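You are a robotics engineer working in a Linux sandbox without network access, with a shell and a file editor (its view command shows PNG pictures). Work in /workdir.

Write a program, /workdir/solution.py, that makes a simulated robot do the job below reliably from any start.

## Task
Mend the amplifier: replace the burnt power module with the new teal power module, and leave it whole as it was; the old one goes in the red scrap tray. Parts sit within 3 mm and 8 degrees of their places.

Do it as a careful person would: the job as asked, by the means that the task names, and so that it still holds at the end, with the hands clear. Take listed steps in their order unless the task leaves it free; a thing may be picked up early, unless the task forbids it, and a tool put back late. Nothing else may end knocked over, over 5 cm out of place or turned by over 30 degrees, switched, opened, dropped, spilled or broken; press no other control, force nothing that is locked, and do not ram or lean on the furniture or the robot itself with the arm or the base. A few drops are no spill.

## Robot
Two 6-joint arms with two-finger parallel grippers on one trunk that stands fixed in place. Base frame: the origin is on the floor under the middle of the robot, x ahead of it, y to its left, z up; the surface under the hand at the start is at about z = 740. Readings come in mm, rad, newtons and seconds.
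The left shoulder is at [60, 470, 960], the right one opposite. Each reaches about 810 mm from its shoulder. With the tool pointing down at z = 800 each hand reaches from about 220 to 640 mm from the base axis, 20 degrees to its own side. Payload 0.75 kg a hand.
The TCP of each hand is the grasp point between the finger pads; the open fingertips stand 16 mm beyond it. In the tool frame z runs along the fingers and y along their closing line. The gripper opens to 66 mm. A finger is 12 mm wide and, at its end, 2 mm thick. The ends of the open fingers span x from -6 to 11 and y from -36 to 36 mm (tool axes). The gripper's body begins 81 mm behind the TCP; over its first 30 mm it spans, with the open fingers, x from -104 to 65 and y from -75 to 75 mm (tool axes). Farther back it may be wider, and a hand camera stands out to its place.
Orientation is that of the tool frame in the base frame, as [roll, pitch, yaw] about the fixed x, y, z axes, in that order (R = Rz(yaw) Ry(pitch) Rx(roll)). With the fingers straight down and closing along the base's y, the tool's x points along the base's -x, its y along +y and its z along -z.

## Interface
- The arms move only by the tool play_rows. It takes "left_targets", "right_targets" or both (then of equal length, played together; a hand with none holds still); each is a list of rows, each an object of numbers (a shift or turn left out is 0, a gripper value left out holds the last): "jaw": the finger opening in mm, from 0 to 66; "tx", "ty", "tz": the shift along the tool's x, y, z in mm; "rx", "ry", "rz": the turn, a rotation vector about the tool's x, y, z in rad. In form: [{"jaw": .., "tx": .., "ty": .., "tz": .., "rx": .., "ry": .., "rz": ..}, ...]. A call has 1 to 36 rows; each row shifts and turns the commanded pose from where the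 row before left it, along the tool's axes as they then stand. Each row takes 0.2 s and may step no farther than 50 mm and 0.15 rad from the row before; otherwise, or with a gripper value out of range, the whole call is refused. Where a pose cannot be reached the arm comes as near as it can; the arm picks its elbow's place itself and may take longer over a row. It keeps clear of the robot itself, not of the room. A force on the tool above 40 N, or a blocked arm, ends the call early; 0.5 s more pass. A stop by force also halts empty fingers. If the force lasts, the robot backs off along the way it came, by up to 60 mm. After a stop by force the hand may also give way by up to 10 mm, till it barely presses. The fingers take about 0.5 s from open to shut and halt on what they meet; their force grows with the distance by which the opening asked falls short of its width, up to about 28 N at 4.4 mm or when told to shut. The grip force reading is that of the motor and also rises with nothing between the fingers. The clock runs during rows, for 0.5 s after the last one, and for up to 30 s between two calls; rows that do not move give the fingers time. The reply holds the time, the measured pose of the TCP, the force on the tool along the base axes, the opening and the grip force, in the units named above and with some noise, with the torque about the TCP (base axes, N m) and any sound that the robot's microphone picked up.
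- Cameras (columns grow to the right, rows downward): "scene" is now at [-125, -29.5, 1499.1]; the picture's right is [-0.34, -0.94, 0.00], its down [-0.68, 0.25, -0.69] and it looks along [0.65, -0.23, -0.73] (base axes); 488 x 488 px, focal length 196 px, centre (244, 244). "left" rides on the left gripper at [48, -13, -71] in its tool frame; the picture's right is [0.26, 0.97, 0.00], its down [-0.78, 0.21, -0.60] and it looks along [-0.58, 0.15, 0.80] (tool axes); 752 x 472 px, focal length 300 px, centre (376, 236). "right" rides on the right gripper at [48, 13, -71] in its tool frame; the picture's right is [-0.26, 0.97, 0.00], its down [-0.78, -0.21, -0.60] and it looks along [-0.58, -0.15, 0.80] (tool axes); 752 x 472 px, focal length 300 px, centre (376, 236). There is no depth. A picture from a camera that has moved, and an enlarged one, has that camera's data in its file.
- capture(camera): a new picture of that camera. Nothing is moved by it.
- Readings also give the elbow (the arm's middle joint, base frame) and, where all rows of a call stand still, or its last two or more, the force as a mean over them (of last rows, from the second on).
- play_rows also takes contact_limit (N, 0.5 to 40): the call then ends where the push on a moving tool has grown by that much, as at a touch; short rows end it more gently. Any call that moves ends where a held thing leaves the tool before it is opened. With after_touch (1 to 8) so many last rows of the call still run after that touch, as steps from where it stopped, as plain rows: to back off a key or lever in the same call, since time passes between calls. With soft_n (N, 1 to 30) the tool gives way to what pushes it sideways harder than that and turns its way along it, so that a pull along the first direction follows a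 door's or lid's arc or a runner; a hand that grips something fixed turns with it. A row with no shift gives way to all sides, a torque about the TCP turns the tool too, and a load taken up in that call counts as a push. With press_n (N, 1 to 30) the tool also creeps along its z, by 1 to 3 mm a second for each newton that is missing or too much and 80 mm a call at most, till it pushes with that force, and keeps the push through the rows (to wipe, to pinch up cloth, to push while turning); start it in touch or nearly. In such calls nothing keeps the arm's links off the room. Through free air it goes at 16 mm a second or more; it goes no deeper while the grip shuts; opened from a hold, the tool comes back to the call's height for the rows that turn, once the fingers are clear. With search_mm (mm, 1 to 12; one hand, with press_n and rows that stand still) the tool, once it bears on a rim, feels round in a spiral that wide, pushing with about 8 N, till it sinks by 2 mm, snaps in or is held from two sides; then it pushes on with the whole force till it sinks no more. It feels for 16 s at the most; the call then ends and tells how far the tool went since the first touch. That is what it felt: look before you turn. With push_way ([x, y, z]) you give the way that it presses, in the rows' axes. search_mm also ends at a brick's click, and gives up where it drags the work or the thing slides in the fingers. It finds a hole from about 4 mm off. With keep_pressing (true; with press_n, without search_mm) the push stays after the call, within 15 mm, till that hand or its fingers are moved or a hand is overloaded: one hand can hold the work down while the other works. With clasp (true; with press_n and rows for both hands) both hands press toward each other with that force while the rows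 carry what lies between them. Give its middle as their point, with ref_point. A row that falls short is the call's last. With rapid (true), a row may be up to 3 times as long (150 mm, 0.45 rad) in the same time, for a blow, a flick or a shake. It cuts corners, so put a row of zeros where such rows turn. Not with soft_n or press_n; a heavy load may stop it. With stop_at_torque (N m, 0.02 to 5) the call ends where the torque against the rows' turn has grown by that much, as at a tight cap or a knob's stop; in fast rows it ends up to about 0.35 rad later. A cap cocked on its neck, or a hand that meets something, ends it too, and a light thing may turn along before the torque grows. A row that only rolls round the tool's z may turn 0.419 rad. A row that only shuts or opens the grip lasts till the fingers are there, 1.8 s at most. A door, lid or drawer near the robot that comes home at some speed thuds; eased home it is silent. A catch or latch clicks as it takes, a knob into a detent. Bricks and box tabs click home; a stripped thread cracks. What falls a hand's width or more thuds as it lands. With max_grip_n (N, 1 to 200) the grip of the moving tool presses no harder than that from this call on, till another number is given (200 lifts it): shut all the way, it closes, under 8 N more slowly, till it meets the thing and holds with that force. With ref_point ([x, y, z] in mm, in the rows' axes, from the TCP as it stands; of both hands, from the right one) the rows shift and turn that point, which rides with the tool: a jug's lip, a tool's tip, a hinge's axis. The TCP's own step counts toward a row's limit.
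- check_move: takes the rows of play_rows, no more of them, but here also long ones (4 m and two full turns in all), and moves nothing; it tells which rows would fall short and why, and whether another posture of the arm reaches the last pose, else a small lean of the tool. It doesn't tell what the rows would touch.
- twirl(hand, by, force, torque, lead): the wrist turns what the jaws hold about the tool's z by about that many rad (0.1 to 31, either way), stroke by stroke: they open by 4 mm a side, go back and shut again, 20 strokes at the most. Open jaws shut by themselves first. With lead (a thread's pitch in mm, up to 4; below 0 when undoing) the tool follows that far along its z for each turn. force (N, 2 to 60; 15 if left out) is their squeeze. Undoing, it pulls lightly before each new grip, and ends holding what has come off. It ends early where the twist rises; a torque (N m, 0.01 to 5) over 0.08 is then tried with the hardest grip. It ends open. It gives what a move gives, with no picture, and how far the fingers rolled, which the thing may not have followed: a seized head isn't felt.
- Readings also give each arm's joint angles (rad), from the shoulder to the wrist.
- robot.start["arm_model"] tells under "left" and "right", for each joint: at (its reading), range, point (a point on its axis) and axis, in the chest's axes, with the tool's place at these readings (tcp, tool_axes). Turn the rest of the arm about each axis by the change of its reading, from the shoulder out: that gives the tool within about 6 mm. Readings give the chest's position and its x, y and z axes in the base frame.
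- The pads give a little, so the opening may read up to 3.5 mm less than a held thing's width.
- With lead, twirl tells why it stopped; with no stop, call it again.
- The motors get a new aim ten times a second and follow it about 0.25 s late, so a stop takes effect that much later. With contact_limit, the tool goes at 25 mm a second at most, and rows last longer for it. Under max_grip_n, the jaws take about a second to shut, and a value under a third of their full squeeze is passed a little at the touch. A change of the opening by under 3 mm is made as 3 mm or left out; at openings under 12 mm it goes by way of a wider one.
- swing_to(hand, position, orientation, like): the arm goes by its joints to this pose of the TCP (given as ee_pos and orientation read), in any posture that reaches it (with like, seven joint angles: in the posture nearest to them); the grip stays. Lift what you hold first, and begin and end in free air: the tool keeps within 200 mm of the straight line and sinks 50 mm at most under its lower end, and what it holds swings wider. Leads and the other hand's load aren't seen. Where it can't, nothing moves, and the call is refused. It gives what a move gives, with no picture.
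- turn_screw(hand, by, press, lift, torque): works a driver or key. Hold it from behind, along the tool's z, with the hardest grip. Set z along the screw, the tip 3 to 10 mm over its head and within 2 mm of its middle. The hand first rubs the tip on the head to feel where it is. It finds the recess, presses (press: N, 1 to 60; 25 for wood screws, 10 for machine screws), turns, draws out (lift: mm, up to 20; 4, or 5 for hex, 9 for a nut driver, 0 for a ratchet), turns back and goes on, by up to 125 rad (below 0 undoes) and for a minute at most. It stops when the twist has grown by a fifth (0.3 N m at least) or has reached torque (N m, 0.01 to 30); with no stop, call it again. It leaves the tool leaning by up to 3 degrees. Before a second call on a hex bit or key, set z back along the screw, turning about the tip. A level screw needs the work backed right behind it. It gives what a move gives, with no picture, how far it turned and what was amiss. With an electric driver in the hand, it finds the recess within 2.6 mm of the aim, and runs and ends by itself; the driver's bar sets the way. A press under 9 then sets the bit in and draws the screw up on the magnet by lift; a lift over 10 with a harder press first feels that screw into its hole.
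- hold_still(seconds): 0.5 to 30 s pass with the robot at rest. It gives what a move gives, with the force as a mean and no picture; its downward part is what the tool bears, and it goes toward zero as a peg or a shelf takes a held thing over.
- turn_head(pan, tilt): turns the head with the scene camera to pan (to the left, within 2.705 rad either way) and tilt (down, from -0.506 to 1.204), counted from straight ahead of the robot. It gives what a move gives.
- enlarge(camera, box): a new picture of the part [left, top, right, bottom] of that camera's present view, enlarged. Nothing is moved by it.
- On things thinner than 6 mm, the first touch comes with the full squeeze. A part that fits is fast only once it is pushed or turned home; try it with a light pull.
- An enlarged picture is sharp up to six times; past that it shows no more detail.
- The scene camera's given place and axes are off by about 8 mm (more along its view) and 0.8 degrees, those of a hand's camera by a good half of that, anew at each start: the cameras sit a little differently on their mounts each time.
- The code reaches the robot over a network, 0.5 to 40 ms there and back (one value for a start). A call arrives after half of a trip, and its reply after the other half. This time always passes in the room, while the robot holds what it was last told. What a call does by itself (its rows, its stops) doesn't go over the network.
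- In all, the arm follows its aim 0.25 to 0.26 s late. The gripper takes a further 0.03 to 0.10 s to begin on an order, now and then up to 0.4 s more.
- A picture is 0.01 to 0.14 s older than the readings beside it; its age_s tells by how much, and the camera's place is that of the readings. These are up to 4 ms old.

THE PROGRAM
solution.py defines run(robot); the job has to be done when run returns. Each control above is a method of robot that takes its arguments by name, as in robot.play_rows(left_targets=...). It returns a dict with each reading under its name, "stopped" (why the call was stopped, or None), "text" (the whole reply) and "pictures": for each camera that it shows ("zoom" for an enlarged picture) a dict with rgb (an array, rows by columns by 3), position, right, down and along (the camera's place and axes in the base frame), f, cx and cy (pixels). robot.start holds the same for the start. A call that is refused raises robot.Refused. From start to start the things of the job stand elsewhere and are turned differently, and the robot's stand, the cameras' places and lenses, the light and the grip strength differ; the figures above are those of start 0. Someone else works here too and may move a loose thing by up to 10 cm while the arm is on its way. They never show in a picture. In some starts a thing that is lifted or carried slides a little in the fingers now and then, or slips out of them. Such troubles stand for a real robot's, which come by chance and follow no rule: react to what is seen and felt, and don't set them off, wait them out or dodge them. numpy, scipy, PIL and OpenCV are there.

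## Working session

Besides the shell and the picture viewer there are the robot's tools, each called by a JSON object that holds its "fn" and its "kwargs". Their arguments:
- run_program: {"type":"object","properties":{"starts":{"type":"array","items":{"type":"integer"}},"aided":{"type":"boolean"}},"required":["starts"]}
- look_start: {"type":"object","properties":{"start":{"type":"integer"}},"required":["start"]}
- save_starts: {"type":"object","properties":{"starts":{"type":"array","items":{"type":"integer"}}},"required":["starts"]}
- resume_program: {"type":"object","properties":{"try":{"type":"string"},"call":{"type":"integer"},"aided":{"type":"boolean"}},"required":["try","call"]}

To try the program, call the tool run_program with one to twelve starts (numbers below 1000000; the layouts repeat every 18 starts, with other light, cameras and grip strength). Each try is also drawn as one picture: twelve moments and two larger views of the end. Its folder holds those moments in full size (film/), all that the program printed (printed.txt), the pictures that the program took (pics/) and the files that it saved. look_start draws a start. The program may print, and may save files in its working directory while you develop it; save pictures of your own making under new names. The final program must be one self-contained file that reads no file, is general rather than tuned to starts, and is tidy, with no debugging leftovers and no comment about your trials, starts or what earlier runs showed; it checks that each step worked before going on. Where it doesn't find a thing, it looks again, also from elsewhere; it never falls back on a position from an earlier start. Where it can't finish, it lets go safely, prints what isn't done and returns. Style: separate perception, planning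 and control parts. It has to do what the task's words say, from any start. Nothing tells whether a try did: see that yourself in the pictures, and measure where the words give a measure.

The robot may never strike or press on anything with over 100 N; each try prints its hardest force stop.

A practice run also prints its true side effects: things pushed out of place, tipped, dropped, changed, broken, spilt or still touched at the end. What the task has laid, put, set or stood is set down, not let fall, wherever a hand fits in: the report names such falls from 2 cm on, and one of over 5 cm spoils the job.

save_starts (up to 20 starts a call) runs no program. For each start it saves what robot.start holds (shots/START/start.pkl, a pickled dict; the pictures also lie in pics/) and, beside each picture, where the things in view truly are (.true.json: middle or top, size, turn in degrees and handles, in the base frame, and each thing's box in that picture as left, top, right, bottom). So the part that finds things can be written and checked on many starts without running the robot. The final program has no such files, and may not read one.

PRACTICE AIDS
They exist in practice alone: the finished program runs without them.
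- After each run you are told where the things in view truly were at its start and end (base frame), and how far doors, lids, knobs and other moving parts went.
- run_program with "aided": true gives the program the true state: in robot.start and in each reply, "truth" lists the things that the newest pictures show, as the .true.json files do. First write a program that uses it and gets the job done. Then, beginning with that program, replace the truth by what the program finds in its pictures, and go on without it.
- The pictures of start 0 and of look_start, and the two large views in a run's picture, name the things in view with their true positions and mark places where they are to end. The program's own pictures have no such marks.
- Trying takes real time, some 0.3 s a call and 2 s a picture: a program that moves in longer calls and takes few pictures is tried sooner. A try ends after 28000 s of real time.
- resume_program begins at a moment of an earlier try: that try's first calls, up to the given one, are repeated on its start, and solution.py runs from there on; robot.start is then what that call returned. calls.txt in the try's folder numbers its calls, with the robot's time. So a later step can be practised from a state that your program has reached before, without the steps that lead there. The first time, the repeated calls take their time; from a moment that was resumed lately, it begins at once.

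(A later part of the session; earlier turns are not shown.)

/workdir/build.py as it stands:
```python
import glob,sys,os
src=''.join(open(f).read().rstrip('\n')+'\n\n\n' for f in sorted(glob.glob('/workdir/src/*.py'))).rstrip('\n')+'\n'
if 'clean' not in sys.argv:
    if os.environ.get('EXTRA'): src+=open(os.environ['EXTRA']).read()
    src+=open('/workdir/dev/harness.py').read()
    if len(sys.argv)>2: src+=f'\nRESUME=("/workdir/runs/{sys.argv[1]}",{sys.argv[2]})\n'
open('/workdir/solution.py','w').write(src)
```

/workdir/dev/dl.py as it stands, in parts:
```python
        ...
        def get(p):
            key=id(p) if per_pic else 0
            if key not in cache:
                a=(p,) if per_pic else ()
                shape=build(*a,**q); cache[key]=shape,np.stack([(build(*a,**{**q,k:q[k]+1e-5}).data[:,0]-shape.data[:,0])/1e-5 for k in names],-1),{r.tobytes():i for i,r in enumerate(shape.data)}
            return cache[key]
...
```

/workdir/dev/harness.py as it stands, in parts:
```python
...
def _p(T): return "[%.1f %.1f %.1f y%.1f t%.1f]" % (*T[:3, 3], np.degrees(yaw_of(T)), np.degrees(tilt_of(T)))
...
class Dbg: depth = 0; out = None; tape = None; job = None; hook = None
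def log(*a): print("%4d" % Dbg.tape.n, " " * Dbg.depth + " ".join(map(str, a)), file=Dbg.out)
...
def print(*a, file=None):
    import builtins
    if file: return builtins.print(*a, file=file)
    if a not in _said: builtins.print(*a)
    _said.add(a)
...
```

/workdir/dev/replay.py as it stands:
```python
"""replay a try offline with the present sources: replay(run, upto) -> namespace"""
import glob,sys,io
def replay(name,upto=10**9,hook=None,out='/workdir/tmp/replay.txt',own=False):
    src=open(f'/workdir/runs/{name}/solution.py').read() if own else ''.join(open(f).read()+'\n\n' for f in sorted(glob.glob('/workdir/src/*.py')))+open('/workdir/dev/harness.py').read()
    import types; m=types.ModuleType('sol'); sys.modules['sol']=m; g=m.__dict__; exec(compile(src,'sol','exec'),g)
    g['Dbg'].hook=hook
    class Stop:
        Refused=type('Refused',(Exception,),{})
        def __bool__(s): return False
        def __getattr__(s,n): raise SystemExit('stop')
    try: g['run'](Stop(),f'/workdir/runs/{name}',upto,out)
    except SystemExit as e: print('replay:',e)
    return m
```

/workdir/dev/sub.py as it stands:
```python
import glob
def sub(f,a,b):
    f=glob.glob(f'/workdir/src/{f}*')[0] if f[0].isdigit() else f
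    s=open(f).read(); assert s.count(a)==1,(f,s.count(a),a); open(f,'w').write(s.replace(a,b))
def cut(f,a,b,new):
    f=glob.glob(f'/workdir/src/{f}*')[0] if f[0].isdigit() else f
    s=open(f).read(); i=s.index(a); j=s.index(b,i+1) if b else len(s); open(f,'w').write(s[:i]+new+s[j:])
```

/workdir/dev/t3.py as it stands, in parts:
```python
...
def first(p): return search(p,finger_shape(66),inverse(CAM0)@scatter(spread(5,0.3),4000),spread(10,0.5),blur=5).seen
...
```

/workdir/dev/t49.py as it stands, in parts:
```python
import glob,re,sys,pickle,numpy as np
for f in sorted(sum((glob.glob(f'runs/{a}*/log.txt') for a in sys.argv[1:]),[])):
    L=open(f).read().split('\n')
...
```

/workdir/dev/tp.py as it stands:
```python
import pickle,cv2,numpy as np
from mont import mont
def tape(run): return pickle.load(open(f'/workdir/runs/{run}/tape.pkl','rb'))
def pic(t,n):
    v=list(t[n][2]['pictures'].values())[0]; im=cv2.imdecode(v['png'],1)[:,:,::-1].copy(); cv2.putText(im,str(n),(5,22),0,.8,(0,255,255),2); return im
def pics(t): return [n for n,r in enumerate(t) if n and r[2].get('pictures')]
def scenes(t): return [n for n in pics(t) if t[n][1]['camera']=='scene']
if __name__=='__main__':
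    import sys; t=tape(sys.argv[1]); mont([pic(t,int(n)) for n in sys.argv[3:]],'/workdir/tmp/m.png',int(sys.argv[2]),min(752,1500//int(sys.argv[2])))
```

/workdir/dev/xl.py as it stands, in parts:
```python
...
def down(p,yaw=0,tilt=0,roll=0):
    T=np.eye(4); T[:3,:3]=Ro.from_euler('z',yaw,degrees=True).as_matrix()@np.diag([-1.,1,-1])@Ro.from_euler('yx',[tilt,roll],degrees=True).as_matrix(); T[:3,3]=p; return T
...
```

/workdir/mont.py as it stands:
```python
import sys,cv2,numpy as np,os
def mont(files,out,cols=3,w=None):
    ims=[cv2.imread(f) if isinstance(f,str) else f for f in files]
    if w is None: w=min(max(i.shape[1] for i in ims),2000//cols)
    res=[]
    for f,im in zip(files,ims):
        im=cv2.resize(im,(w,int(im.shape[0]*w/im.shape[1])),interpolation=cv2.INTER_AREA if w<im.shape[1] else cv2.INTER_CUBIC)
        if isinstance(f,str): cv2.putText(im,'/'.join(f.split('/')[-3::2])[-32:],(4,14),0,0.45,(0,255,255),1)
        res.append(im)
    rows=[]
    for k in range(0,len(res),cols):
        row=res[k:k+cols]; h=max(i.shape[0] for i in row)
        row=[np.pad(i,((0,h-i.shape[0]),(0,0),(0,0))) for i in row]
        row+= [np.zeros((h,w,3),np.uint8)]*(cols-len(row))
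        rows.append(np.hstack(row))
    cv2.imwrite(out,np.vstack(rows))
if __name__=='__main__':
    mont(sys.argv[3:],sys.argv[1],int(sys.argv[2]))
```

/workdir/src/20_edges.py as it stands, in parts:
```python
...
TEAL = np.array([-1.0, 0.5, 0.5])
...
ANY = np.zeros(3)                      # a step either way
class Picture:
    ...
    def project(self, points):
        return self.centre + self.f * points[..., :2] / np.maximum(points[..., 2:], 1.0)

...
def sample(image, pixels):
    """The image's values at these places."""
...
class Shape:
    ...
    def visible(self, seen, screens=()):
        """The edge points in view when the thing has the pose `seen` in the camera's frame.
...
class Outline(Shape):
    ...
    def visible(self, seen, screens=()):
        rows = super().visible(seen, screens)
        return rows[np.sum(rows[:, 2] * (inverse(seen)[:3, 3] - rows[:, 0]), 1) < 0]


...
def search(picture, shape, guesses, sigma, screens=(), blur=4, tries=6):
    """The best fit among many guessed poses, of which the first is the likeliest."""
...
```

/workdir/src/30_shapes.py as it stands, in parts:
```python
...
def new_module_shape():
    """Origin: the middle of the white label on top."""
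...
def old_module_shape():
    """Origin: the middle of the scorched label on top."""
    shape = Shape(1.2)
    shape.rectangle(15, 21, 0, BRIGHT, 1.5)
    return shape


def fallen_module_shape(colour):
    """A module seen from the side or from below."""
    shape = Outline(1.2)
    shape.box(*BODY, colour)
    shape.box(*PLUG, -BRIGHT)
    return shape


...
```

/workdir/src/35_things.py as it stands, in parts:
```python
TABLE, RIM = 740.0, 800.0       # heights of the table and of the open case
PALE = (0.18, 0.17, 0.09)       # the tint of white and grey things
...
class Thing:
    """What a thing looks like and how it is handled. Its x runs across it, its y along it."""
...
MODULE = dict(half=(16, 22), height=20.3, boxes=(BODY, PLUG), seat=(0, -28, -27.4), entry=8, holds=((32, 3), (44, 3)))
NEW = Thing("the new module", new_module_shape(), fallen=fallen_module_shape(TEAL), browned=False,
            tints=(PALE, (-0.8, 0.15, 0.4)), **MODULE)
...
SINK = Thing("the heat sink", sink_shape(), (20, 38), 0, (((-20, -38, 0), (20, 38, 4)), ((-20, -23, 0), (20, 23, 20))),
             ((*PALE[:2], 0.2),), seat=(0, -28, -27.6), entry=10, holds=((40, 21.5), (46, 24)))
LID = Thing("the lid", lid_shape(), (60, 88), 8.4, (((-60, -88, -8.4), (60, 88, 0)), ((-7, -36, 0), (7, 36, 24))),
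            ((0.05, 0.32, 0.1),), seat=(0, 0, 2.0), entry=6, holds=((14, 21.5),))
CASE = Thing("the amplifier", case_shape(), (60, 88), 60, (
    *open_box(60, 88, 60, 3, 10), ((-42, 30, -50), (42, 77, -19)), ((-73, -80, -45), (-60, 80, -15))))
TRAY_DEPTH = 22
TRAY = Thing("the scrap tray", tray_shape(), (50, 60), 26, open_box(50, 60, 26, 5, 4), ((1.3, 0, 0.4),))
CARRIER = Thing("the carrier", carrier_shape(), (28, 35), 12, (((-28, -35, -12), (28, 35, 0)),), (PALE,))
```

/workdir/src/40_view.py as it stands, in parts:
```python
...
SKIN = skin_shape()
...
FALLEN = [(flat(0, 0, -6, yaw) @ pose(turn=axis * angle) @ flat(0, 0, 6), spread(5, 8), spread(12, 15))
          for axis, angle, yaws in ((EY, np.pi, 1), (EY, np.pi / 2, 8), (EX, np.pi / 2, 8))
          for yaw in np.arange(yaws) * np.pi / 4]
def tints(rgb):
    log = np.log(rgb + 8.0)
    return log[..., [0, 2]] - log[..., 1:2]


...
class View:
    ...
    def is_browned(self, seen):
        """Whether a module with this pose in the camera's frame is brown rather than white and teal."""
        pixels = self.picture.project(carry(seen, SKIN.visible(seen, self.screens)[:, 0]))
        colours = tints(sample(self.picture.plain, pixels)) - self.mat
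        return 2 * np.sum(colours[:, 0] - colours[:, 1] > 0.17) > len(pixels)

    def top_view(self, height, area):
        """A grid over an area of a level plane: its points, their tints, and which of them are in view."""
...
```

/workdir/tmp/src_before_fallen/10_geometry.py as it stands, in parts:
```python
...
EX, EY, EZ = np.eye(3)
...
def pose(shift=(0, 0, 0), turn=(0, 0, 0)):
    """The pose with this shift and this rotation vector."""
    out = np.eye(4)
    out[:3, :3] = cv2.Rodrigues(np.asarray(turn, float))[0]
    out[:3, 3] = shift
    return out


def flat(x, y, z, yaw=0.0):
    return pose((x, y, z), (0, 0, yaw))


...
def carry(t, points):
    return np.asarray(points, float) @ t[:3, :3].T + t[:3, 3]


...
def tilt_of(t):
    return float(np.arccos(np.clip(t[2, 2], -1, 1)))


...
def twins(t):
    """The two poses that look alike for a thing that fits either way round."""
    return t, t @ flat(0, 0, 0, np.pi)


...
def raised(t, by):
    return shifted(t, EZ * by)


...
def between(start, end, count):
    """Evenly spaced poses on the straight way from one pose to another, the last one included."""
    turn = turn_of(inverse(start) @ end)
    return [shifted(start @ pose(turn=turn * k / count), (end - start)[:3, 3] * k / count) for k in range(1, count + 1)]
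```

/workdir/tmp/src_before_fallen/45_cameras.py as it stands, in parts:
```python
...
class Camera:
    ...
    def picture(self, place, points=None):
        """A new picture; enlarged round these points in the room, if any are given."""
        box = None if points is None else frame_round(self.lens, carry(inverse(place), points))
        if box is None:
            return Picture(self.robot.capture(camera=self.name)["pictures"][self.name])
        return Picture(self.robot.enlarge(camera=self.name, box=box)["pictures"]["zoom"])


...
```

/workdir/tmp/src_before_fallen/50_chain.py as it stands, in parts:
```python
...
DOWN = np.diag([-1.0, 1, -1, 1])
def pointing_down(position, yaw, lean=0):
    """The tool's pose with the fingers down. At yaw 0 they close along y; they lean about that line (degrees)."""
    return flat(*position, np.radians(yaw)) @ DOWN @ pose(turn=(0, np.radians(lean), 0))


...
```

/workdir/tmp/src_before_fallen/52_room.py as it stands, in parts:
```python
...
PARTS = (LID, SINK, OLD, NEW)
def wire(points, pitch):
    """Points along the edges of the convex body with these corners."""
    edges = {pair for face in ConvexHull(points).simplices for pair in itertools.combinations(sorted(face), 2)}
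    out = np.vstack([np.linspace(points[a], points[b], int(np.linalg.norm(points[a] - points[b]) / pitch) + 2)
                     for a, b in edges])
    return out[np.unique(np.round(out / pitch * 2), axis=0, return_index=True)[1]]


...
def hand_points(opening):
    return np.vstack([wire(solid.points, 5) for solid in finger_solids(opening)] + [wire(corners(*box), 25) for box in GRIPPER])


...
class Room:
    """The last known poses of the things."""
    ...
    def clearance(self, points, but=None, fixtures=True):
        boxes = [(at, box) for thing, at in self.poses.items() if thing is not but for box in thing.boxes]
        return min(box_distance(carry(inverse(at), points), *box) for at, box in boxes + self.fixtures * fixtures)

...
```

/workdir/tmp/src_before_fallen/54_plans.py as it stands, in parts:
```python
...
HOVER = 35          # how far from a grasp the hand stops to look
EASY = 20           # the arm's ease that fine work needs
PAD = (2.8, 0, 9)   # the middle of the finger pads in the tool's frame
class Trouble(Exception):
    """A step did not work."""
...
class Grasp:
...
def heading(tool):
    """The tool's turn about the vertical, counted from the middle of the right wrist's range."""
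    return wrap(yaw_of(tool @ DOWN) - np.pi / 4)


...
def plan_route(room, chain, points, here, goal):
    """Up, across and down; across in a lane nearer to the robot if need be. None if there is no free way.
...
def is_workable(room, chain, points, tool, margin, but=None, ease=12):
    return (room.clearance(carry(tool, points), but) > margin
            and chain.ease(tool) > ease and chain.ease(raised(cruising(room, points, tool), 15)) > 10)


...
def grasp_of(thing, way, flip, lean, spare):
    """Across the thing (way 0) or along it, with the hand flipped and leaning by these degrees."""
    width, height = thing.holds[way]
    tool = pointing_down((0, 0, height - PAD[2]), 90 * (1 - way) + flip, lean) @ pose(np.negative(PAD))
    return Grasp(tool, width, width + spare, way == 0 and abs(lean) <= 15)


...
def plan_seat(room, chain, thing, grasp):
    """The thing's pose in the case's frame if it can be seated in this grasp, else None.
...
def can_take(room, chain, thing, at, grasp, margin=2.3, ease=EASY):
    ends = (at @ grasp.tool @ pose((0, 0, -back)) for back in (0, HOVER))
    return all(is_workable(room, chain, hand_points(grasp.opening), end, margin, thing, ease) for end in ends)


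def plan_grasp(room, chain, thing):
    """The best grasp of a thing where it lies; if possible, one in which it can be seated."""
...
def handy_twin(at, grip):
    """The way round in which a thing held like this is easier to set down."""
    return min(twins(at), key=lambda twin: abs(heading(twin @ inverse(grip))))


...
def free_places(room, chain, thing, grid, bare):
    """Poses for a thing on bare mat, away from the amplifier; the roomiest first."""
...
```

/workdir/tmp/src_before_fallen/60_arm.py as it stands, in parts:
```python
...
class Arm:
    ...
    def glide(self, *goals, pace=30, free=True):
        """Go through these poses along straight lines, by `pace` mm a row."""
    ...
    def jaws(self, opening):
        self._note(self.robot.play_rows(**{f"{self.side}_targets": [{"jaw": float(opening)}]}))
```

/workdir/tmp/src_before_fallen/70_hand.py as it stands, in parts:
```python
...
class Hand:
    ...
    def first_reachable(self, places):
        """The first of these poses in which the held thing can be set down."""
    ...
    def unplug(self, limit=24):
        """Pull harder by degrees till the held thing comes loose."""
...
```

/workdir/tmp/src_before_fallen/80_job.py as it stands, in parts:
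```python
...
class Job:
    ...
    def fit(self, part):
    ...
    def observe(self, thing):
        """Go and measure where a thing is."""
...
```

View /workdir/tmp/m.png

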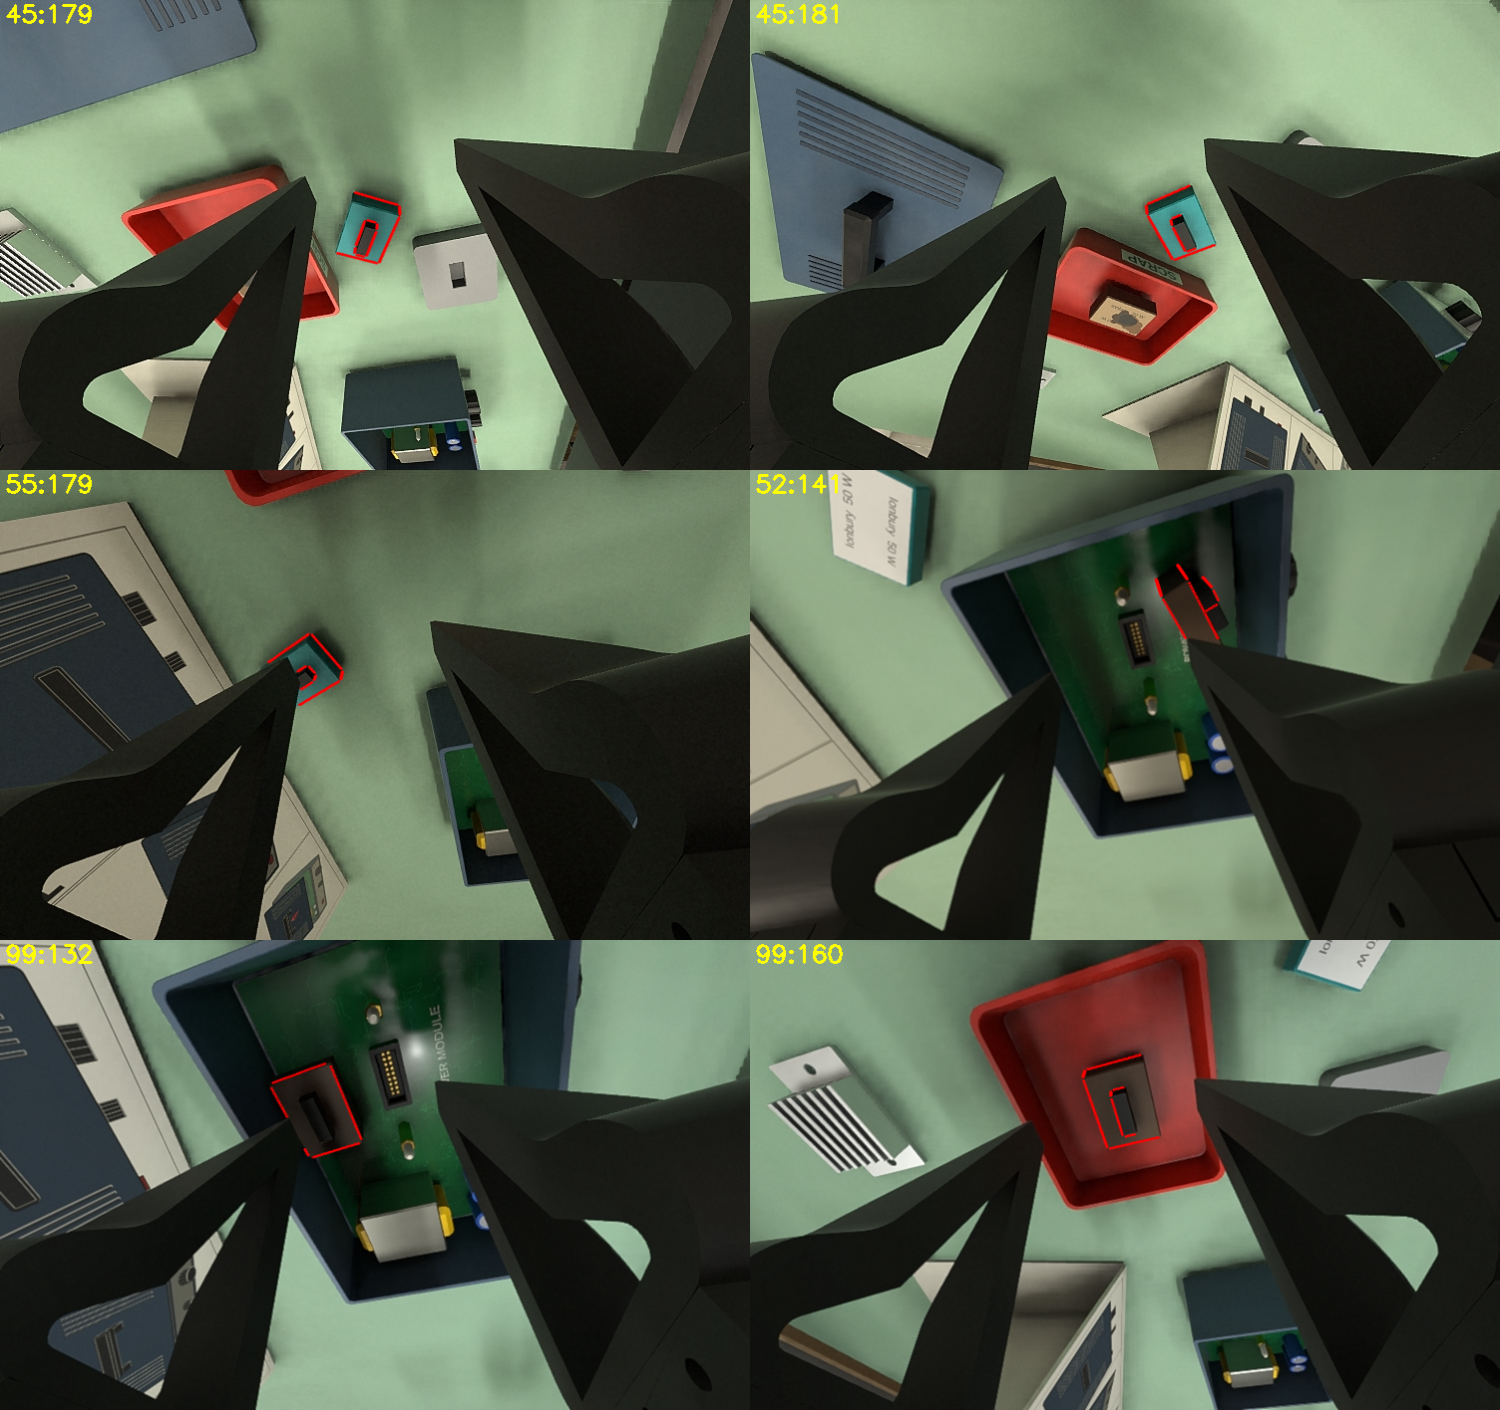

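```bash
cd /workdir && PYTHONPATH=$PYTHONPATH:dev:. python3 - <<'E'
from sub import sub,cut
sub('40','''        if thing.browned is not None and thing.browned != self.is_browned(fit.seen):''','''        if thing.is_module and not self.has_colour(thing, fit.seen):''')
cut('40','    def is_browned(','    def top_view(','''    def has_colour(self, module, seen):
        """Tells the modules apart: the burnt one is brown all over, the new one nowhere."""
        pixels = self.picture.project(carry(seen, SKIN.visible(seen, self.screens)[:, 0]))
        colours = tints(sample(self.picture.plain, pixels)) - self.mat
        return 2 * np.sum((colours[:, 0] - colours[:, 1] > 0.17) == (module is OLD)) > len(pixels)

''')
sub('40','[FALLEN] * bool(thing.fallen)','[FALLEN] * thing.is_module')
sub('35','''    browned: bool = None    # whether it is, for a module
''','')
sub('35','''    fallen: Shape = None    # how it looks from the side or from below, if it can topple
''','''    fallen: Shape = None    # how a module looks from the side or from below
''')
sub('35','''    @property
    def levels(''','''    @property
    def is_module(self):
        return self.fallen is not None

    @property
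    def levels(''')
sub('35','if self.fallen and unit','if self.is_module and unit')
cut('35','NEW = Thing(','SINK = ','''NEW = Thing("the new module", new_module_shape(), tints=(PALE, (-0.8, 0.15, 0.4)), fallen=fallen_module_shape(TEAL), **MODULE)
OLD = Thing("the burnt module", old_module_shape(), tints=(PALE, (0.42, -0.02, 0.2)), fallen=fallen_module_shape(ANY), **MODULE)
''')
sub('54','''    fits_case: bool     # whether the thing can be seated in this grasp
''','''    fits_case: bool     # whether the thing can be seated in this grasp
    rest: np.ndarray    # the thing's pose over a floor when it is set down, as near upright as the hand can turn it
''')
cut('54','def grasp_of(','def plan_seat(','''def grasp_of(thing, way, flip, lean, spare):
    """Across the thing (way 0) or along it, with the hand flipped and leaning by these degrees."""
    width, height = thing.holds[way]
    yaw, shallower = 90 * (1 - way) + flip, 6 * (abs(lean) > 90)
    tool = pointing_down((0, 0, height - PAD[2] - shallower), yaw, lean) @ pose(np.negative(PAD))
    side = next(side for side in (0, 90, -90, 180, -180) if abs(lean - side) <= 45)
    rest = pose(turn=tool[:3, 1] * np.radians(-side))
    points = carry(rest, thing.corners)
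    rest[:3, 3] = np.r_[-points[:, :2].mean(0) * bool(side), -points[:, 2].min()]
    return Grasp(tool, width, width + spare, way == 0 and abs(lean) <= 15, rest)


@functools.lru_cache(maxsize=None)
def grasps_of(thing):
    """All grasps of a thing, each with a cost. The new module has to be turned upright if it has toppled."""
    costs = []
    for way, flip, lean, spare in itertools.product(range(len(thing.holds)), (0, 180), range(180, -180, -15), (14, 8)):
        grasp = grasp_of(thing, way, flip, lean, spare)
        cost = abs(lean) / 2 + 3 * (14 - spare) + (0 if thing.is_module else flip)
        costs.append((cost + 100 * tilt_of(grasp.rest) * (thing is NEW), grasp))
    return costs


''')
sub('54','[:1 + thing.topples]','[:1 + thing.is_module]')
cut('54','def handy_twin(','def free_places(','''def resting_on(floor, grasp):
    """The pose of a held thing on a place, the way round in which it is easier to set down."""
    return min((twin @ grasp.rest for twin in twins(floor)), key=lambda at: abs(heading(at @ grasp.tool)))


def plan_parking(room, chain, thing, grasp, grid, bare):
    """Poses for a held thing; first those from which the next grasp seats it, or turns it further upright."""
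    places = [resting_on(floor, grasp) for floor in itertools.islice(free_places(room, chain, thing, grid, bare), 300)]
    if tilt_of(grasp.rest) < 1:
        sequels = [sequel for _, sequel in grasps_of(thing) if plan_seat(room, chain, thing, sequel) is not None]
    else:
        sequels = [sequel for _, sequel in grasps_of(thing) if tilt_of(sequel.rest) < tilt_of(grasp.rest) - 1]
    yield from (at for at in places if any(can_take(room, chain, thing, at, sequel, ease=EASY + 3) for sequel in sequels))
    yield from places


''')
sub('54','''"""Poses for a thing on bare mat, away from the amplifier; the roomiest first."""''','''"""Places for a thing on bare mat, away from the amplifier; the roomiest first."""''')
sub('54','''flat(*grid[i, j, :2], TABLE + thing.height, yaw))''','''flat(*grid[i, j], yaw))''')
sub('54','''    return (at for _, at in options if room.clearance(carry(at, wire(thing.corners, 10)), fixtures=False) > 12)''','''    outline = wire(thing.corners, 10) + EZ * thing.height
    return (floor for _, floor in options if room.clearance(carry(floor, outline), fixtures=False) > 12)''')
sub('54','''def can_take(room, chain, thing, at, grasp, margin=2.3, ease=EASY):
    ends = (at @ grasp.tool @ pose((0, 0, -back)) for back in (0, HOVER))
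    return all(is_workable(room, chain, hand_points(grasp.opening), end, margin, thing, ease) for end in ends)
''','''def can_take(room, chain, thing, at, grasp, margin=2.3, ease=EASY):
    ends = (at @ grasp.tool @ pose((0, 0, -back)) for back in (0, HOVER))
    return (tilt_of(at @ grasp.tool @ DOWN) < 0.9
            and all(is_workable(room, chain, hand_points(grasp.opening), end, margin, thing, ease) for end in ends))
''')
sub('54',''' if tilt_of(at @ grasp.tool @ DOWN) < 0.9]
    direct''',''']
    direct''')
sub('80','''        floor = self.observe(TRAY) @ flat(0, 0, OLD.height - TRAY_DEPTH)
        at = hand.first_reachable(handy_twin(floor @ flat(0, 0, 0, k * np.pi / 4), hand.grip) for k in (0, -1, -2, 1))
''','''        floor = raised(self.observe(TRAY), -TRAY_DEPTH)
        at = hand.first_reachable(resting_on(floor @ flat(0, 0, 0, k * np.pi / 4), hand.grasp) for k in (0, -1, -2, 1))
''')
sub('80','hand.held, hand.grip, self.head.grid','hand.held, hand.grasp, self.head.grid')
sub('80','ROUNDS = 8 ','ROUNDS = 12')
sub('80','hand.unplug(48)','hand.unplug(57)')
E
cat > dev/x3.py <<'E'
# dev only: open the fingers somewhere on the way, to practise the recovery
import os
_DROPS = {}
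_travel = Hand.travel
def _drop_travel(self, goal):
    seed = int(abs(self.arm.robot.start["left_ee_pos"][0] * 10))
    if self.held and _DROPS.get(self.held, 0) < _WANT.get(self.held, 0) and tilt_of(self.load) < 0.3 and self.grasp.fits_case:
        k = _DROPS[self.held] = _DROPS.get(self.held, 0) + 1
        rng = np.random.default_rng([seed, k, PARTS.index(self.held)])
        route = [self.arm.tool] + plan_route(self.room, self.chain, self.points, self.arm.tool, goal)
        steps = [s for a, b in zip(route, route[1:]) for s in between(a, b, int(np.linalg.norm((a - b)[:3, 3]) / 15) + 1)]
        self.arm.glide(*steps[:rng.integers(1, len(steps) + 1)], pace=60)
        self.arm.jaws(self.grasp.width + 6); self.arm.jaws(self.grasp.width + 6); self.arm.glide(raised(self.arm.tool, 25)); self.arm.jaws(0)
        log("DROP", self.held.name, _p(self.load)); print("DROP", self.held.name, k)
        raise Trouble("dropped")
    return _travel(self, goal)
Hand.travel = _drop_travel
_WANT = {NEW: 1, OLD: 1}
E
cat > dev/t51.py <<'E'
import sys,time,numpy as np
from replay import replay
import dl
from dl import *
m=replay('032_start98',165,own=True); job=m.Dbg.job; h=job.right; chain=h.chain
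room=Room(); room.fixtures=job.room.fixtures; TH={t.name:t for t in (NEW,OLD,SINK,LID,CASE,TRAY,CARRIER)}
room.poses={TH[t.name]:a for t,a in job.room.poses.items()}
for name,lie in (('down',FALLEN[0][0]),('side',FALLEN[1][0]),('end',FALLEN[9][0])):
  for xy in ((330,-380),(520,-170),(290,-130)):
    out=[]
    for yaw in range(0,360,45):
        at=flat(*xy,0,np.radians(yaw))@lie; at=raised(at,TABLE-carry(at,NEW.corners)[:,2].min()); room.poses[NEW]=at
        try: g=plan_grasp(room,chain,NEW)
        except Trouble: out.append('X'); continue
        del room.poses[NEW]; t=time.time()
        pl=list(itertools.islice(plan_parking(room,chain,NEW,g,job.head.grid,job.head.bare),1000 if 0 else 40))
        ok=[i for i,a in enumerate(pl) if is_workable(room,chain,hand_points(g.opening),raised(a@g.tool,4),2)]
        out.append('%d>%d w%d [%s] %.0fs'%(np.degrees(tilt_of(at@g.tool@DOWN))+.5,np.degrees(tilt_of(g.rest))+.5,g.width,ok[:1],time.time()-t))
    print(name,xy,' | '.join(out))
E
PYTHONPATH=$PYTHONPATH:dev:. timeout 570 python3 dev/t51.py
```

```text
replay: stop
down (330, -380) 45>90 w32 [[0]] 1s | 45>90 w32 [[0]] 1s | 45>90 w44 [[5]] 2s | 45>90 w44 [[5]] 2s | 45>90 w32 [[0]] 1s | 45>90 w32 [[0]] 1s | 45>90 w44 [[5]] 2s | 45>90 w44 [[5]] 2s
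down (520, -170) 45>90 w44 [[1]] 2s | 15>180 w44 [[0]] 3s | 45>90 w32 [[0]] 1s | 15>180 w32 [[0]] 2s | 45>90 w44 [[1]] 2s | 15>180 w44 [[0]] 2s | 45>90 w32 [[0]] 1s | 15>180 w32 [[0]] 3s
down (290, -130) 45>90 w32 [[0]] 1s | 45>90 w32 [[0]] 1s | 45>90 w44 [[5]] 2s | 0>180 w32 [[0]] 3s | 45>90 w32 [[0]] 1s | 45>90 w32 [[0]] 1s | 45>90 w44 [[5]] 2s | 0>180 w32 [[0]] 3s
side (330, -380) 45>0 w44 [[2]] 1s | 45>0 w44 [[5]] 1s | 45>0 w44 [[5]] 1s | 45>0 w44 [[5]] 1s | 0>90 w44 [[0]] 2s | 0>90 w44 [[0]] 2s | 45>0 w44 [[5]] 1s | 45>0 w44 [[5]] 1s
side (520, -170) 0>90 w44 [[0]] 3s | 0>90 w44 [[0]] 2s | 0>90 w44 [[0]] 3s | 0>90 w44 [[0]] 3s | 45>0 w44 [[5]] 1s | 15>90 w44 [[0]] 2s | 0>90 w44 [[0]] 2s | 0>90 w44 [[0]] 3s
side (290, -130) 0>90 w44 [[0]] 3s | 0>90 w44 [[0]] 3s | 0>90 w44 [[0]] 3s | 15>90 w44 [[0]] 2s | 0>90 w44 [[0]] 2s | 0>90 w44 [[0]] 2s | 45>0 w44 [[5]] 1s | 0>90 w44 [[0]] 3s
end (330, -380) 45>0 w32 [[0]] 1s | 45>0 w32 [[0]] 1s | 45>0 w32 [[0]] 1s | 45>0 w32 [[0]] 1s | 45>0 w32 [[0]] 1s | 45>0 w32 [[0]] 1s | 0>90 w32 [[0]] 1s | 0>90 w32 [[0]] 1s
end (520, -170) 45>0 w32 [[0]] 1s | 0>90 w32 [[0]] 1s | 0>90 w32 [[0]] 2s | 0>90 w32 [[0]] 1s | 0>90 w32 [[0]] 2s | 0>90 w32 [[0]] 1s | 45>0 w32 [[0]] 1s | 15>90 w32 [[0]] 1s
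end (290, -130) 45>0 w32 [[0]] 1s | 45>0 w32 [[0]] 1s | 0>90 w32 [[0]] 2s | 0>90 w32 [[0]] 2s | 0>90 w32 [[0]] 2s | 0>90 w32 [[0]] 1s | 0>90 w32 [[0]] 1s | 0>90 w32 [[0]] 1s
```

```bash
cd /workdir && EXTRA=dev/x3.py python3 build.py && cat > dev/S.sh <<'E'
#!/bin/bash
# short story of a try: S.sh RUN from [to]
awk -v a=$2 -v b=${3:-9999} '$1>=a && $1<=b' /workdir/runs/$1/log.txt | grep "!!\|DROP\|spot \(new\|burnt\|heat\|lid\)\|close_on\|lower_onto\|set_down\| grip \|push_home\|persist\|Trace\|Error" | sed 's/  */ /g; s/close_on //' | cut -c1-${W:-140}
E
chmod +x dev/S.sh
```

```text
(no output)
```

{"fn": "run_program", "kwargs": {"starts": [104,105,106,107,108,109], "aided": true}}

```text
start 104: the program ran to its end; ended at 478 s after 313 calls; force stops 0; side effects: none; picture: runs/033_start104/film.png
truly, at the start (base frame, mm): teal power module middle [296.0, -160.0, 750.0], turned -111.0 degrees; amplifier lid middle [405.0, -30.0, 810.0], turned -90.0 degrees; red scrap tray top [475.0, -300.0, 744.0], turned -90.0 degrees; amplifier middle [399.0, -30.0, 770.0], turned -90.0 degrees; module carrier middle [335.0, -245.0, 746.0], turned -90.0 degrees; red scrap tray middle [475.0, -300.0, 753.0], turned -90.0 degrees; leaflet middle [647.0, 89.0, 873.0], turned -77.0 degrees
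truly, at the end (base frame, mm): teal power module middle [338.0, -148.0, 756.0], turned -107.0 degrees; heat sink middle [559.0, -504.0, 750.0], turned -91.0 degrees; amplifier lid middle [439.0, -480.0, 756.0], turned 179.0 degrees; burnt power module middle [477.0, -295.0, 754.0], turned -90.0 degrees; red scrap tray top [475.0, -300.0, 744.0], turned -90.0 degrees; module carrier middle [335.0, -245.0, 746.0], turned -90.0 degrees; red scrap tray middle [475.0, -300.0, 753.0], turned -90.0 degrees; amplifier middle [400.0, -30.0, 770.0], turned -89.0 degrees
DROP the burnt module 1
put the burnt module in the scrap tray: dropped
put the burnt module in the scrap tray: the burnt module is not seen in the fingers
DROP the new module 1
fit the new module: dropped
fit the new module: the fingers cannot get at the new module
Not done: fit the new module; refit the heat sink; refit the lid

start 105: the program ran to its end; ended at 689 s after 355 calls; force stops 0; side effects: none; picture: runs/033_start105/film.png
truly, at the start (base frame, mm): teal power module middle [414.0, -169.0, 750.0], turned 96.0 degrees; amplifier lid middle [455.0, -30.0, 810.0], turned -90.0 degrees; red scrap tray top [525.0, -300.0, 744.0], turned -90.0 degrees; amplifier middle [449.0, -30.0, 770.0], turned -90.0 degrees; module carrier middle [385.0, -245.0, 746.0], turned -90.0 degrees; red scrap tray middle [525.0, -300.0, 753.0], turned -90.0 degrees; leaflet middle [664.0, 14.0, 873.0], turned -82.0 degrees
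truly, at the end (base frame, mm): teal power module middle [473.0, -58.0, 766.0], turned 92.0 degrees; heat sink middle [536.0, -492.0, 750.0], turned 180.0 degrees; amplifier lid middle [378.0, -473.0, 756.0], turned -90.0 degrees; burnt power module middle [531.0, -295.0, 754.0], turned -90.0 degrees; red scrap tray top [526.0, -300.0, 744.0], turned -90.0 degrees; module carrier middle [385.0, -245.0, 746.0], turned -90.0 degrees; red scrap tray middle [526.0, -300.0, 753.0], turned -90.0 degrees; amplifier middle [450.0, -29.0, 770.0], turned -89.0 degrees
DROP the burnt module 1
put the burnt module in the scrap tray: dropped
put the burnt module in the scrap tray: the burnt module is no longer seen where it was
put the burnt module in the scrap tray: the fingers cannot get at the burnt module
put the burnt module in the scrap tray: stopped in row 10 (right hand): the held thing left the tool; the commanded pose is now the measured one
put the burnt module in the scrap tray: the burnt module is not seen in the fingers
DROP the new module 1
fit the new module: dropped
fit the new module: the fingers cannot get at the new module
fit the new module: the new module is no longer seen where it was
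Not done: fit the new module; refit the heat sink; refit the lid

start 106: the program ran to its end; ended at 323 s after 245 calls; force stops 0; side effects: none; picture: runs/033_start106/film.png
truly, at the start (base frame, mm): teal power module middle [456.0, -140.0, 750.0], turned -131.0 degrees; amplifier lid middle [355.0, -30.0, 810.0], turned -90.0 degrees; red scrap tray top [425.0, -300.0, 744.0], turned -90.0 degrees; amplifier middle [349.0, -30.0, 770.0], turned -90.0 degrees; red scrap tray middle [425.0, -300.0, 753.0], turned -90.0 degrees; module carrier middle [285.0, -245.0, 746.0], turned -90.0 degrees; leaflet middle [665.0, -119.0, 873.0], turned -102.0 degrees
truly, at the end (base frame, mm): teal power module middle [390.0, -85.0, 760.0], turned -175.0 degrees; heat sink middle [308.0, -352.0, 750.0], turned -179.0 degrees; amplifier lid middle [381.0, -497.0, 756.0], turned -179.0 degrees; burnt power module middle [443.0, -267.0, 764.0], turned -97.0 degrees; red scrap tray top [426.0, -299.0, 744.0], turned -90.0 degrees; red scrap tray middle [426.0, -299.0, 753.0], turned -90.0 degrees; module carrier middle [285.0, -245.0, 746.0], turned -90.0 degrees; amplifier middle [351.0, -29.0, 770.0], turned -89.0 degrees
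DROP the burnt module 1
put the burnt module in the scrap tray: dropped
DROP the new module 1
fit the new module: dropped
fit the new module: the fingers cannot get at the new module
Not done: fit the new module; refit the heat sink; refit the lid

start 107: the program ran to its end; ended at 227 s after 195 calls; force stops 0; side effects: none; picture: runs/033_start107/film.png
truly, at the start (base frame, mm): teal power module middle [328.0, -133.0, 750.0], turned 131.0 degrees; amplifier lid middle [455.0, -30.0, 810.0], turned -90.0 degrees; red scrap tray top [494.0, -211.0, 744.0], turned 170.0 degrees; module carrier middle [385.0, -245.0, 746.0], turned -90.0 degrees; red scrap tray middle [494.0, -211.0, 753.0], turned 170.0 degrees; amplifier middle [449.0, -30.0, 770.0], turned -90.0 degrees; leaflet middle [737.0, 65.0, 873.0], turned -71.0 degrees
truly, at the end (base frame, mm): teal power module middle [328.0, -133.0, 750.0], turned 131.0 degrees; heat sink middle [560.0, -466.0, 750.0], turned -91.0 degrees; amplifier lid middle [441.0, -423.0, 756.0], turned -91.0 degrees; burnt power module middle [492.0, -79.0, 760.0], turned -94.0 degrees; red scrap tray top [494.0, -211.0, 744.0], turned 170.0 degrees; module carrier middle [385.0, -245.0, 746.0], turned -90.0 degrees; red scrap tray middle [494.0, -211.0, 753.0], turned 170.0 degrees; amplifier middle [451.0, -30.0, 770.0], turned -89.0 degrees
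DROP the burnt module 1
put the burnt module in the scrap tray: dropped
put the burnt module in the scrap tray: the fingers cannot get at the burnt module
Not done: put the burnt module in the scrap tray; fit the new module; refit the heat sink; refit the lid

start 108: the program ran to its end; ended at 294 s after 205 calls; force stops 0; side effects: none; picture: runs/033_start108/film.png
truly, at the start (base frame, mm): teal power module middle [321.0, -119.0, 750.0], turned 3.0 degrees; amplifier lid middle [455.0, -30.0, 810.0], turned -90.0 degrees; red scrap tray top [525.0, -300.0, 744.0], turned -90.0 degrees; amplifier middle [449.0, -30.0, 770.0], turned -90.0 degrees; module carrier middle [385.0, -245.0, 746.0], turned -90.0 degrees; red scrap tray middle [525.0, -300.0, 753.0], turned -90.0 degrees
truly, at the end (base frame, mm): teal power module middle [321.0, -119.0, 750.0], turned 3.0 degrees; heat sink middle [513.0, -465.0, 750.0], turned -90.0 degrees; amplifier lid middle [373.0, -475.0, 756.0], turned -91.0 degrees; burnt power module middle [474.0, -54.0, 766.0], turned -81.0 degrees; red scrap tray top [525.0, -300.0, 744.0], turned -90.0 degrees; module carrier middle [385.0, -245.0, 746.0], turned -90.0 degrees; red scrap tray middle [525.0, -300.0, 753.0], turned -90.0 degrees; amplifier middle [449.0, -30.0, 770.0], turned -90.0 degrees
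DROP the burnt module 1
put the burnt module in the scrap tray: dropped
put the burnt module in the scrap tray: the fingers cannot get at the burnt module
put the burnt module in the scrap tray: the burnt module is no longer seen where it was
Not done: put the burnt module in the scrap tray; fit the new module; refit the heat sink; refit the lid

start 109: the program ran to its end; ended at 323 s after 261 calls; force stops 0; side effects: none; picture: runs/033_start109/film.png
truly, at the start (base frame, mm): teal power module middle [530.0, -176.0, 750.0], turned 20.0 degrees; amplifier lid middle [455.0, -30.0, 810.0], turned -90.0 degrees; red scrap tray top [525.0, -300.0, 744.0], turned -90.0 degrees; amplifier middle [449.0, -30.0, 770.0], turned -90.0 degrees; module carrier middle [385.0, -245.0, 746.0], turned -90.0 degrees; red scrap tray middle [525.0, -300.0, 753.0], turned -90.0 degrees; leaflet middle [742.0, -54.0, 873.0], turned -93.0 degrees
truly, at the end (base frame, mm): teal power module middle [481.0, -60.0, 760.0], turned 102.0 degrees; heat sink middle [510.0, -479.0, 750.0], turned -90.0 degrees; amplifier lid middle [367.0, -471.0, 756.0], turned -90.0 degrees; burnt power module middle [549.0, -265.0, 764.0], turned -90.0 degrees; red scrap tray top [526.0, -298.0, 744.0], turned -90.0 degrees; module carrier middle [385.0, -245.0, 746.0], turned -90.0 degrees; red scrap tray middle [526.0, -298.0, 753.0], turned -90.0 degrees; amplifier middle [447.0, -28.0, 770.0], turned -91.0 degrees
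DROP the burnt module 1
put the burnt module in the scrap tray: dropped
fit the new module: the new module is no longer seen where it was
DROP the new module 1
fit the new module: dropped
fit the new module: the fingers cannot get at the new module
Not done: fit the new module; refit the heat sink; refit the lid
```

```bash
cd /workdir && cat > dev/t52.py <<'E'
"""the picture before the first failing plan_grasp of each try"""
import sys,re,glob
from tp import *
ims=[]
for f in sorted(sum((glob.glob(f'runs/{a}*/log.txt') for a in sys.argv[1:]),[])):
    run=f.split('/')[1]; t=tape(run); last=None; seen=set()
    for l in open(f):
        if re.search('spot (new|burnt|heat|lid)',l): last=l
        if '!! plan_grasp' in l and l.split('Trouble')[1] not in seen:
            seen.add(l.split('Trouble')[1]); print(run,' '.join(last.split()))
            im=pic(t,int(last.split()[0])); cv2.putText(im,run[9:],(5,50),0,.8,(0,255,255),2); ims.append(im)
mont(ims,'tmp/m.png',3,500)
E
PYTHONPATH=$PYTHONPATH:dev:. python3 dev/t52.py 033
```

```text
033_start104 239 spot new module T[341.0 -139.8 755.3 y-13.4 t89.1] (0.96, 127) 60 true(338 -148 756 y-17 t90)
033_start105 150 spot burnt module T[567.1 -178.0 737.9 y3.3 t1.0] (0.89, 194) 24 true(566 -181 750 y3 t180)
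033_start105 274 spot new module [482.9 -57.5 765.4 y-81.1 t85.1] (0.73, 120) 96 true(473 -58 766 y2 t90)
033_start106 182 spot new module [396.4 -95.9 770.3 y-86.6 t1.8] (0.89, 83) 1 true(390 -85 760 y-85 t0)
033_start107 141 spot burnt module [479.3 -67.5 772.9 y-3.0 t5.9] (0.99, 94) 2 true(492 -79 760 y-4 t180)
033_start108 156 spot burnt module [478.1 -31.8 756.6 y28.6 t48.7] (0.91, 74) 5 true(474 -54 766 y9 t90)
033_start109 204 spot new module T[492.4 -60.0 750.7 y12.1 t0.4] (0.75, 186) 20 true(481 -60 760 y12 t180)
```

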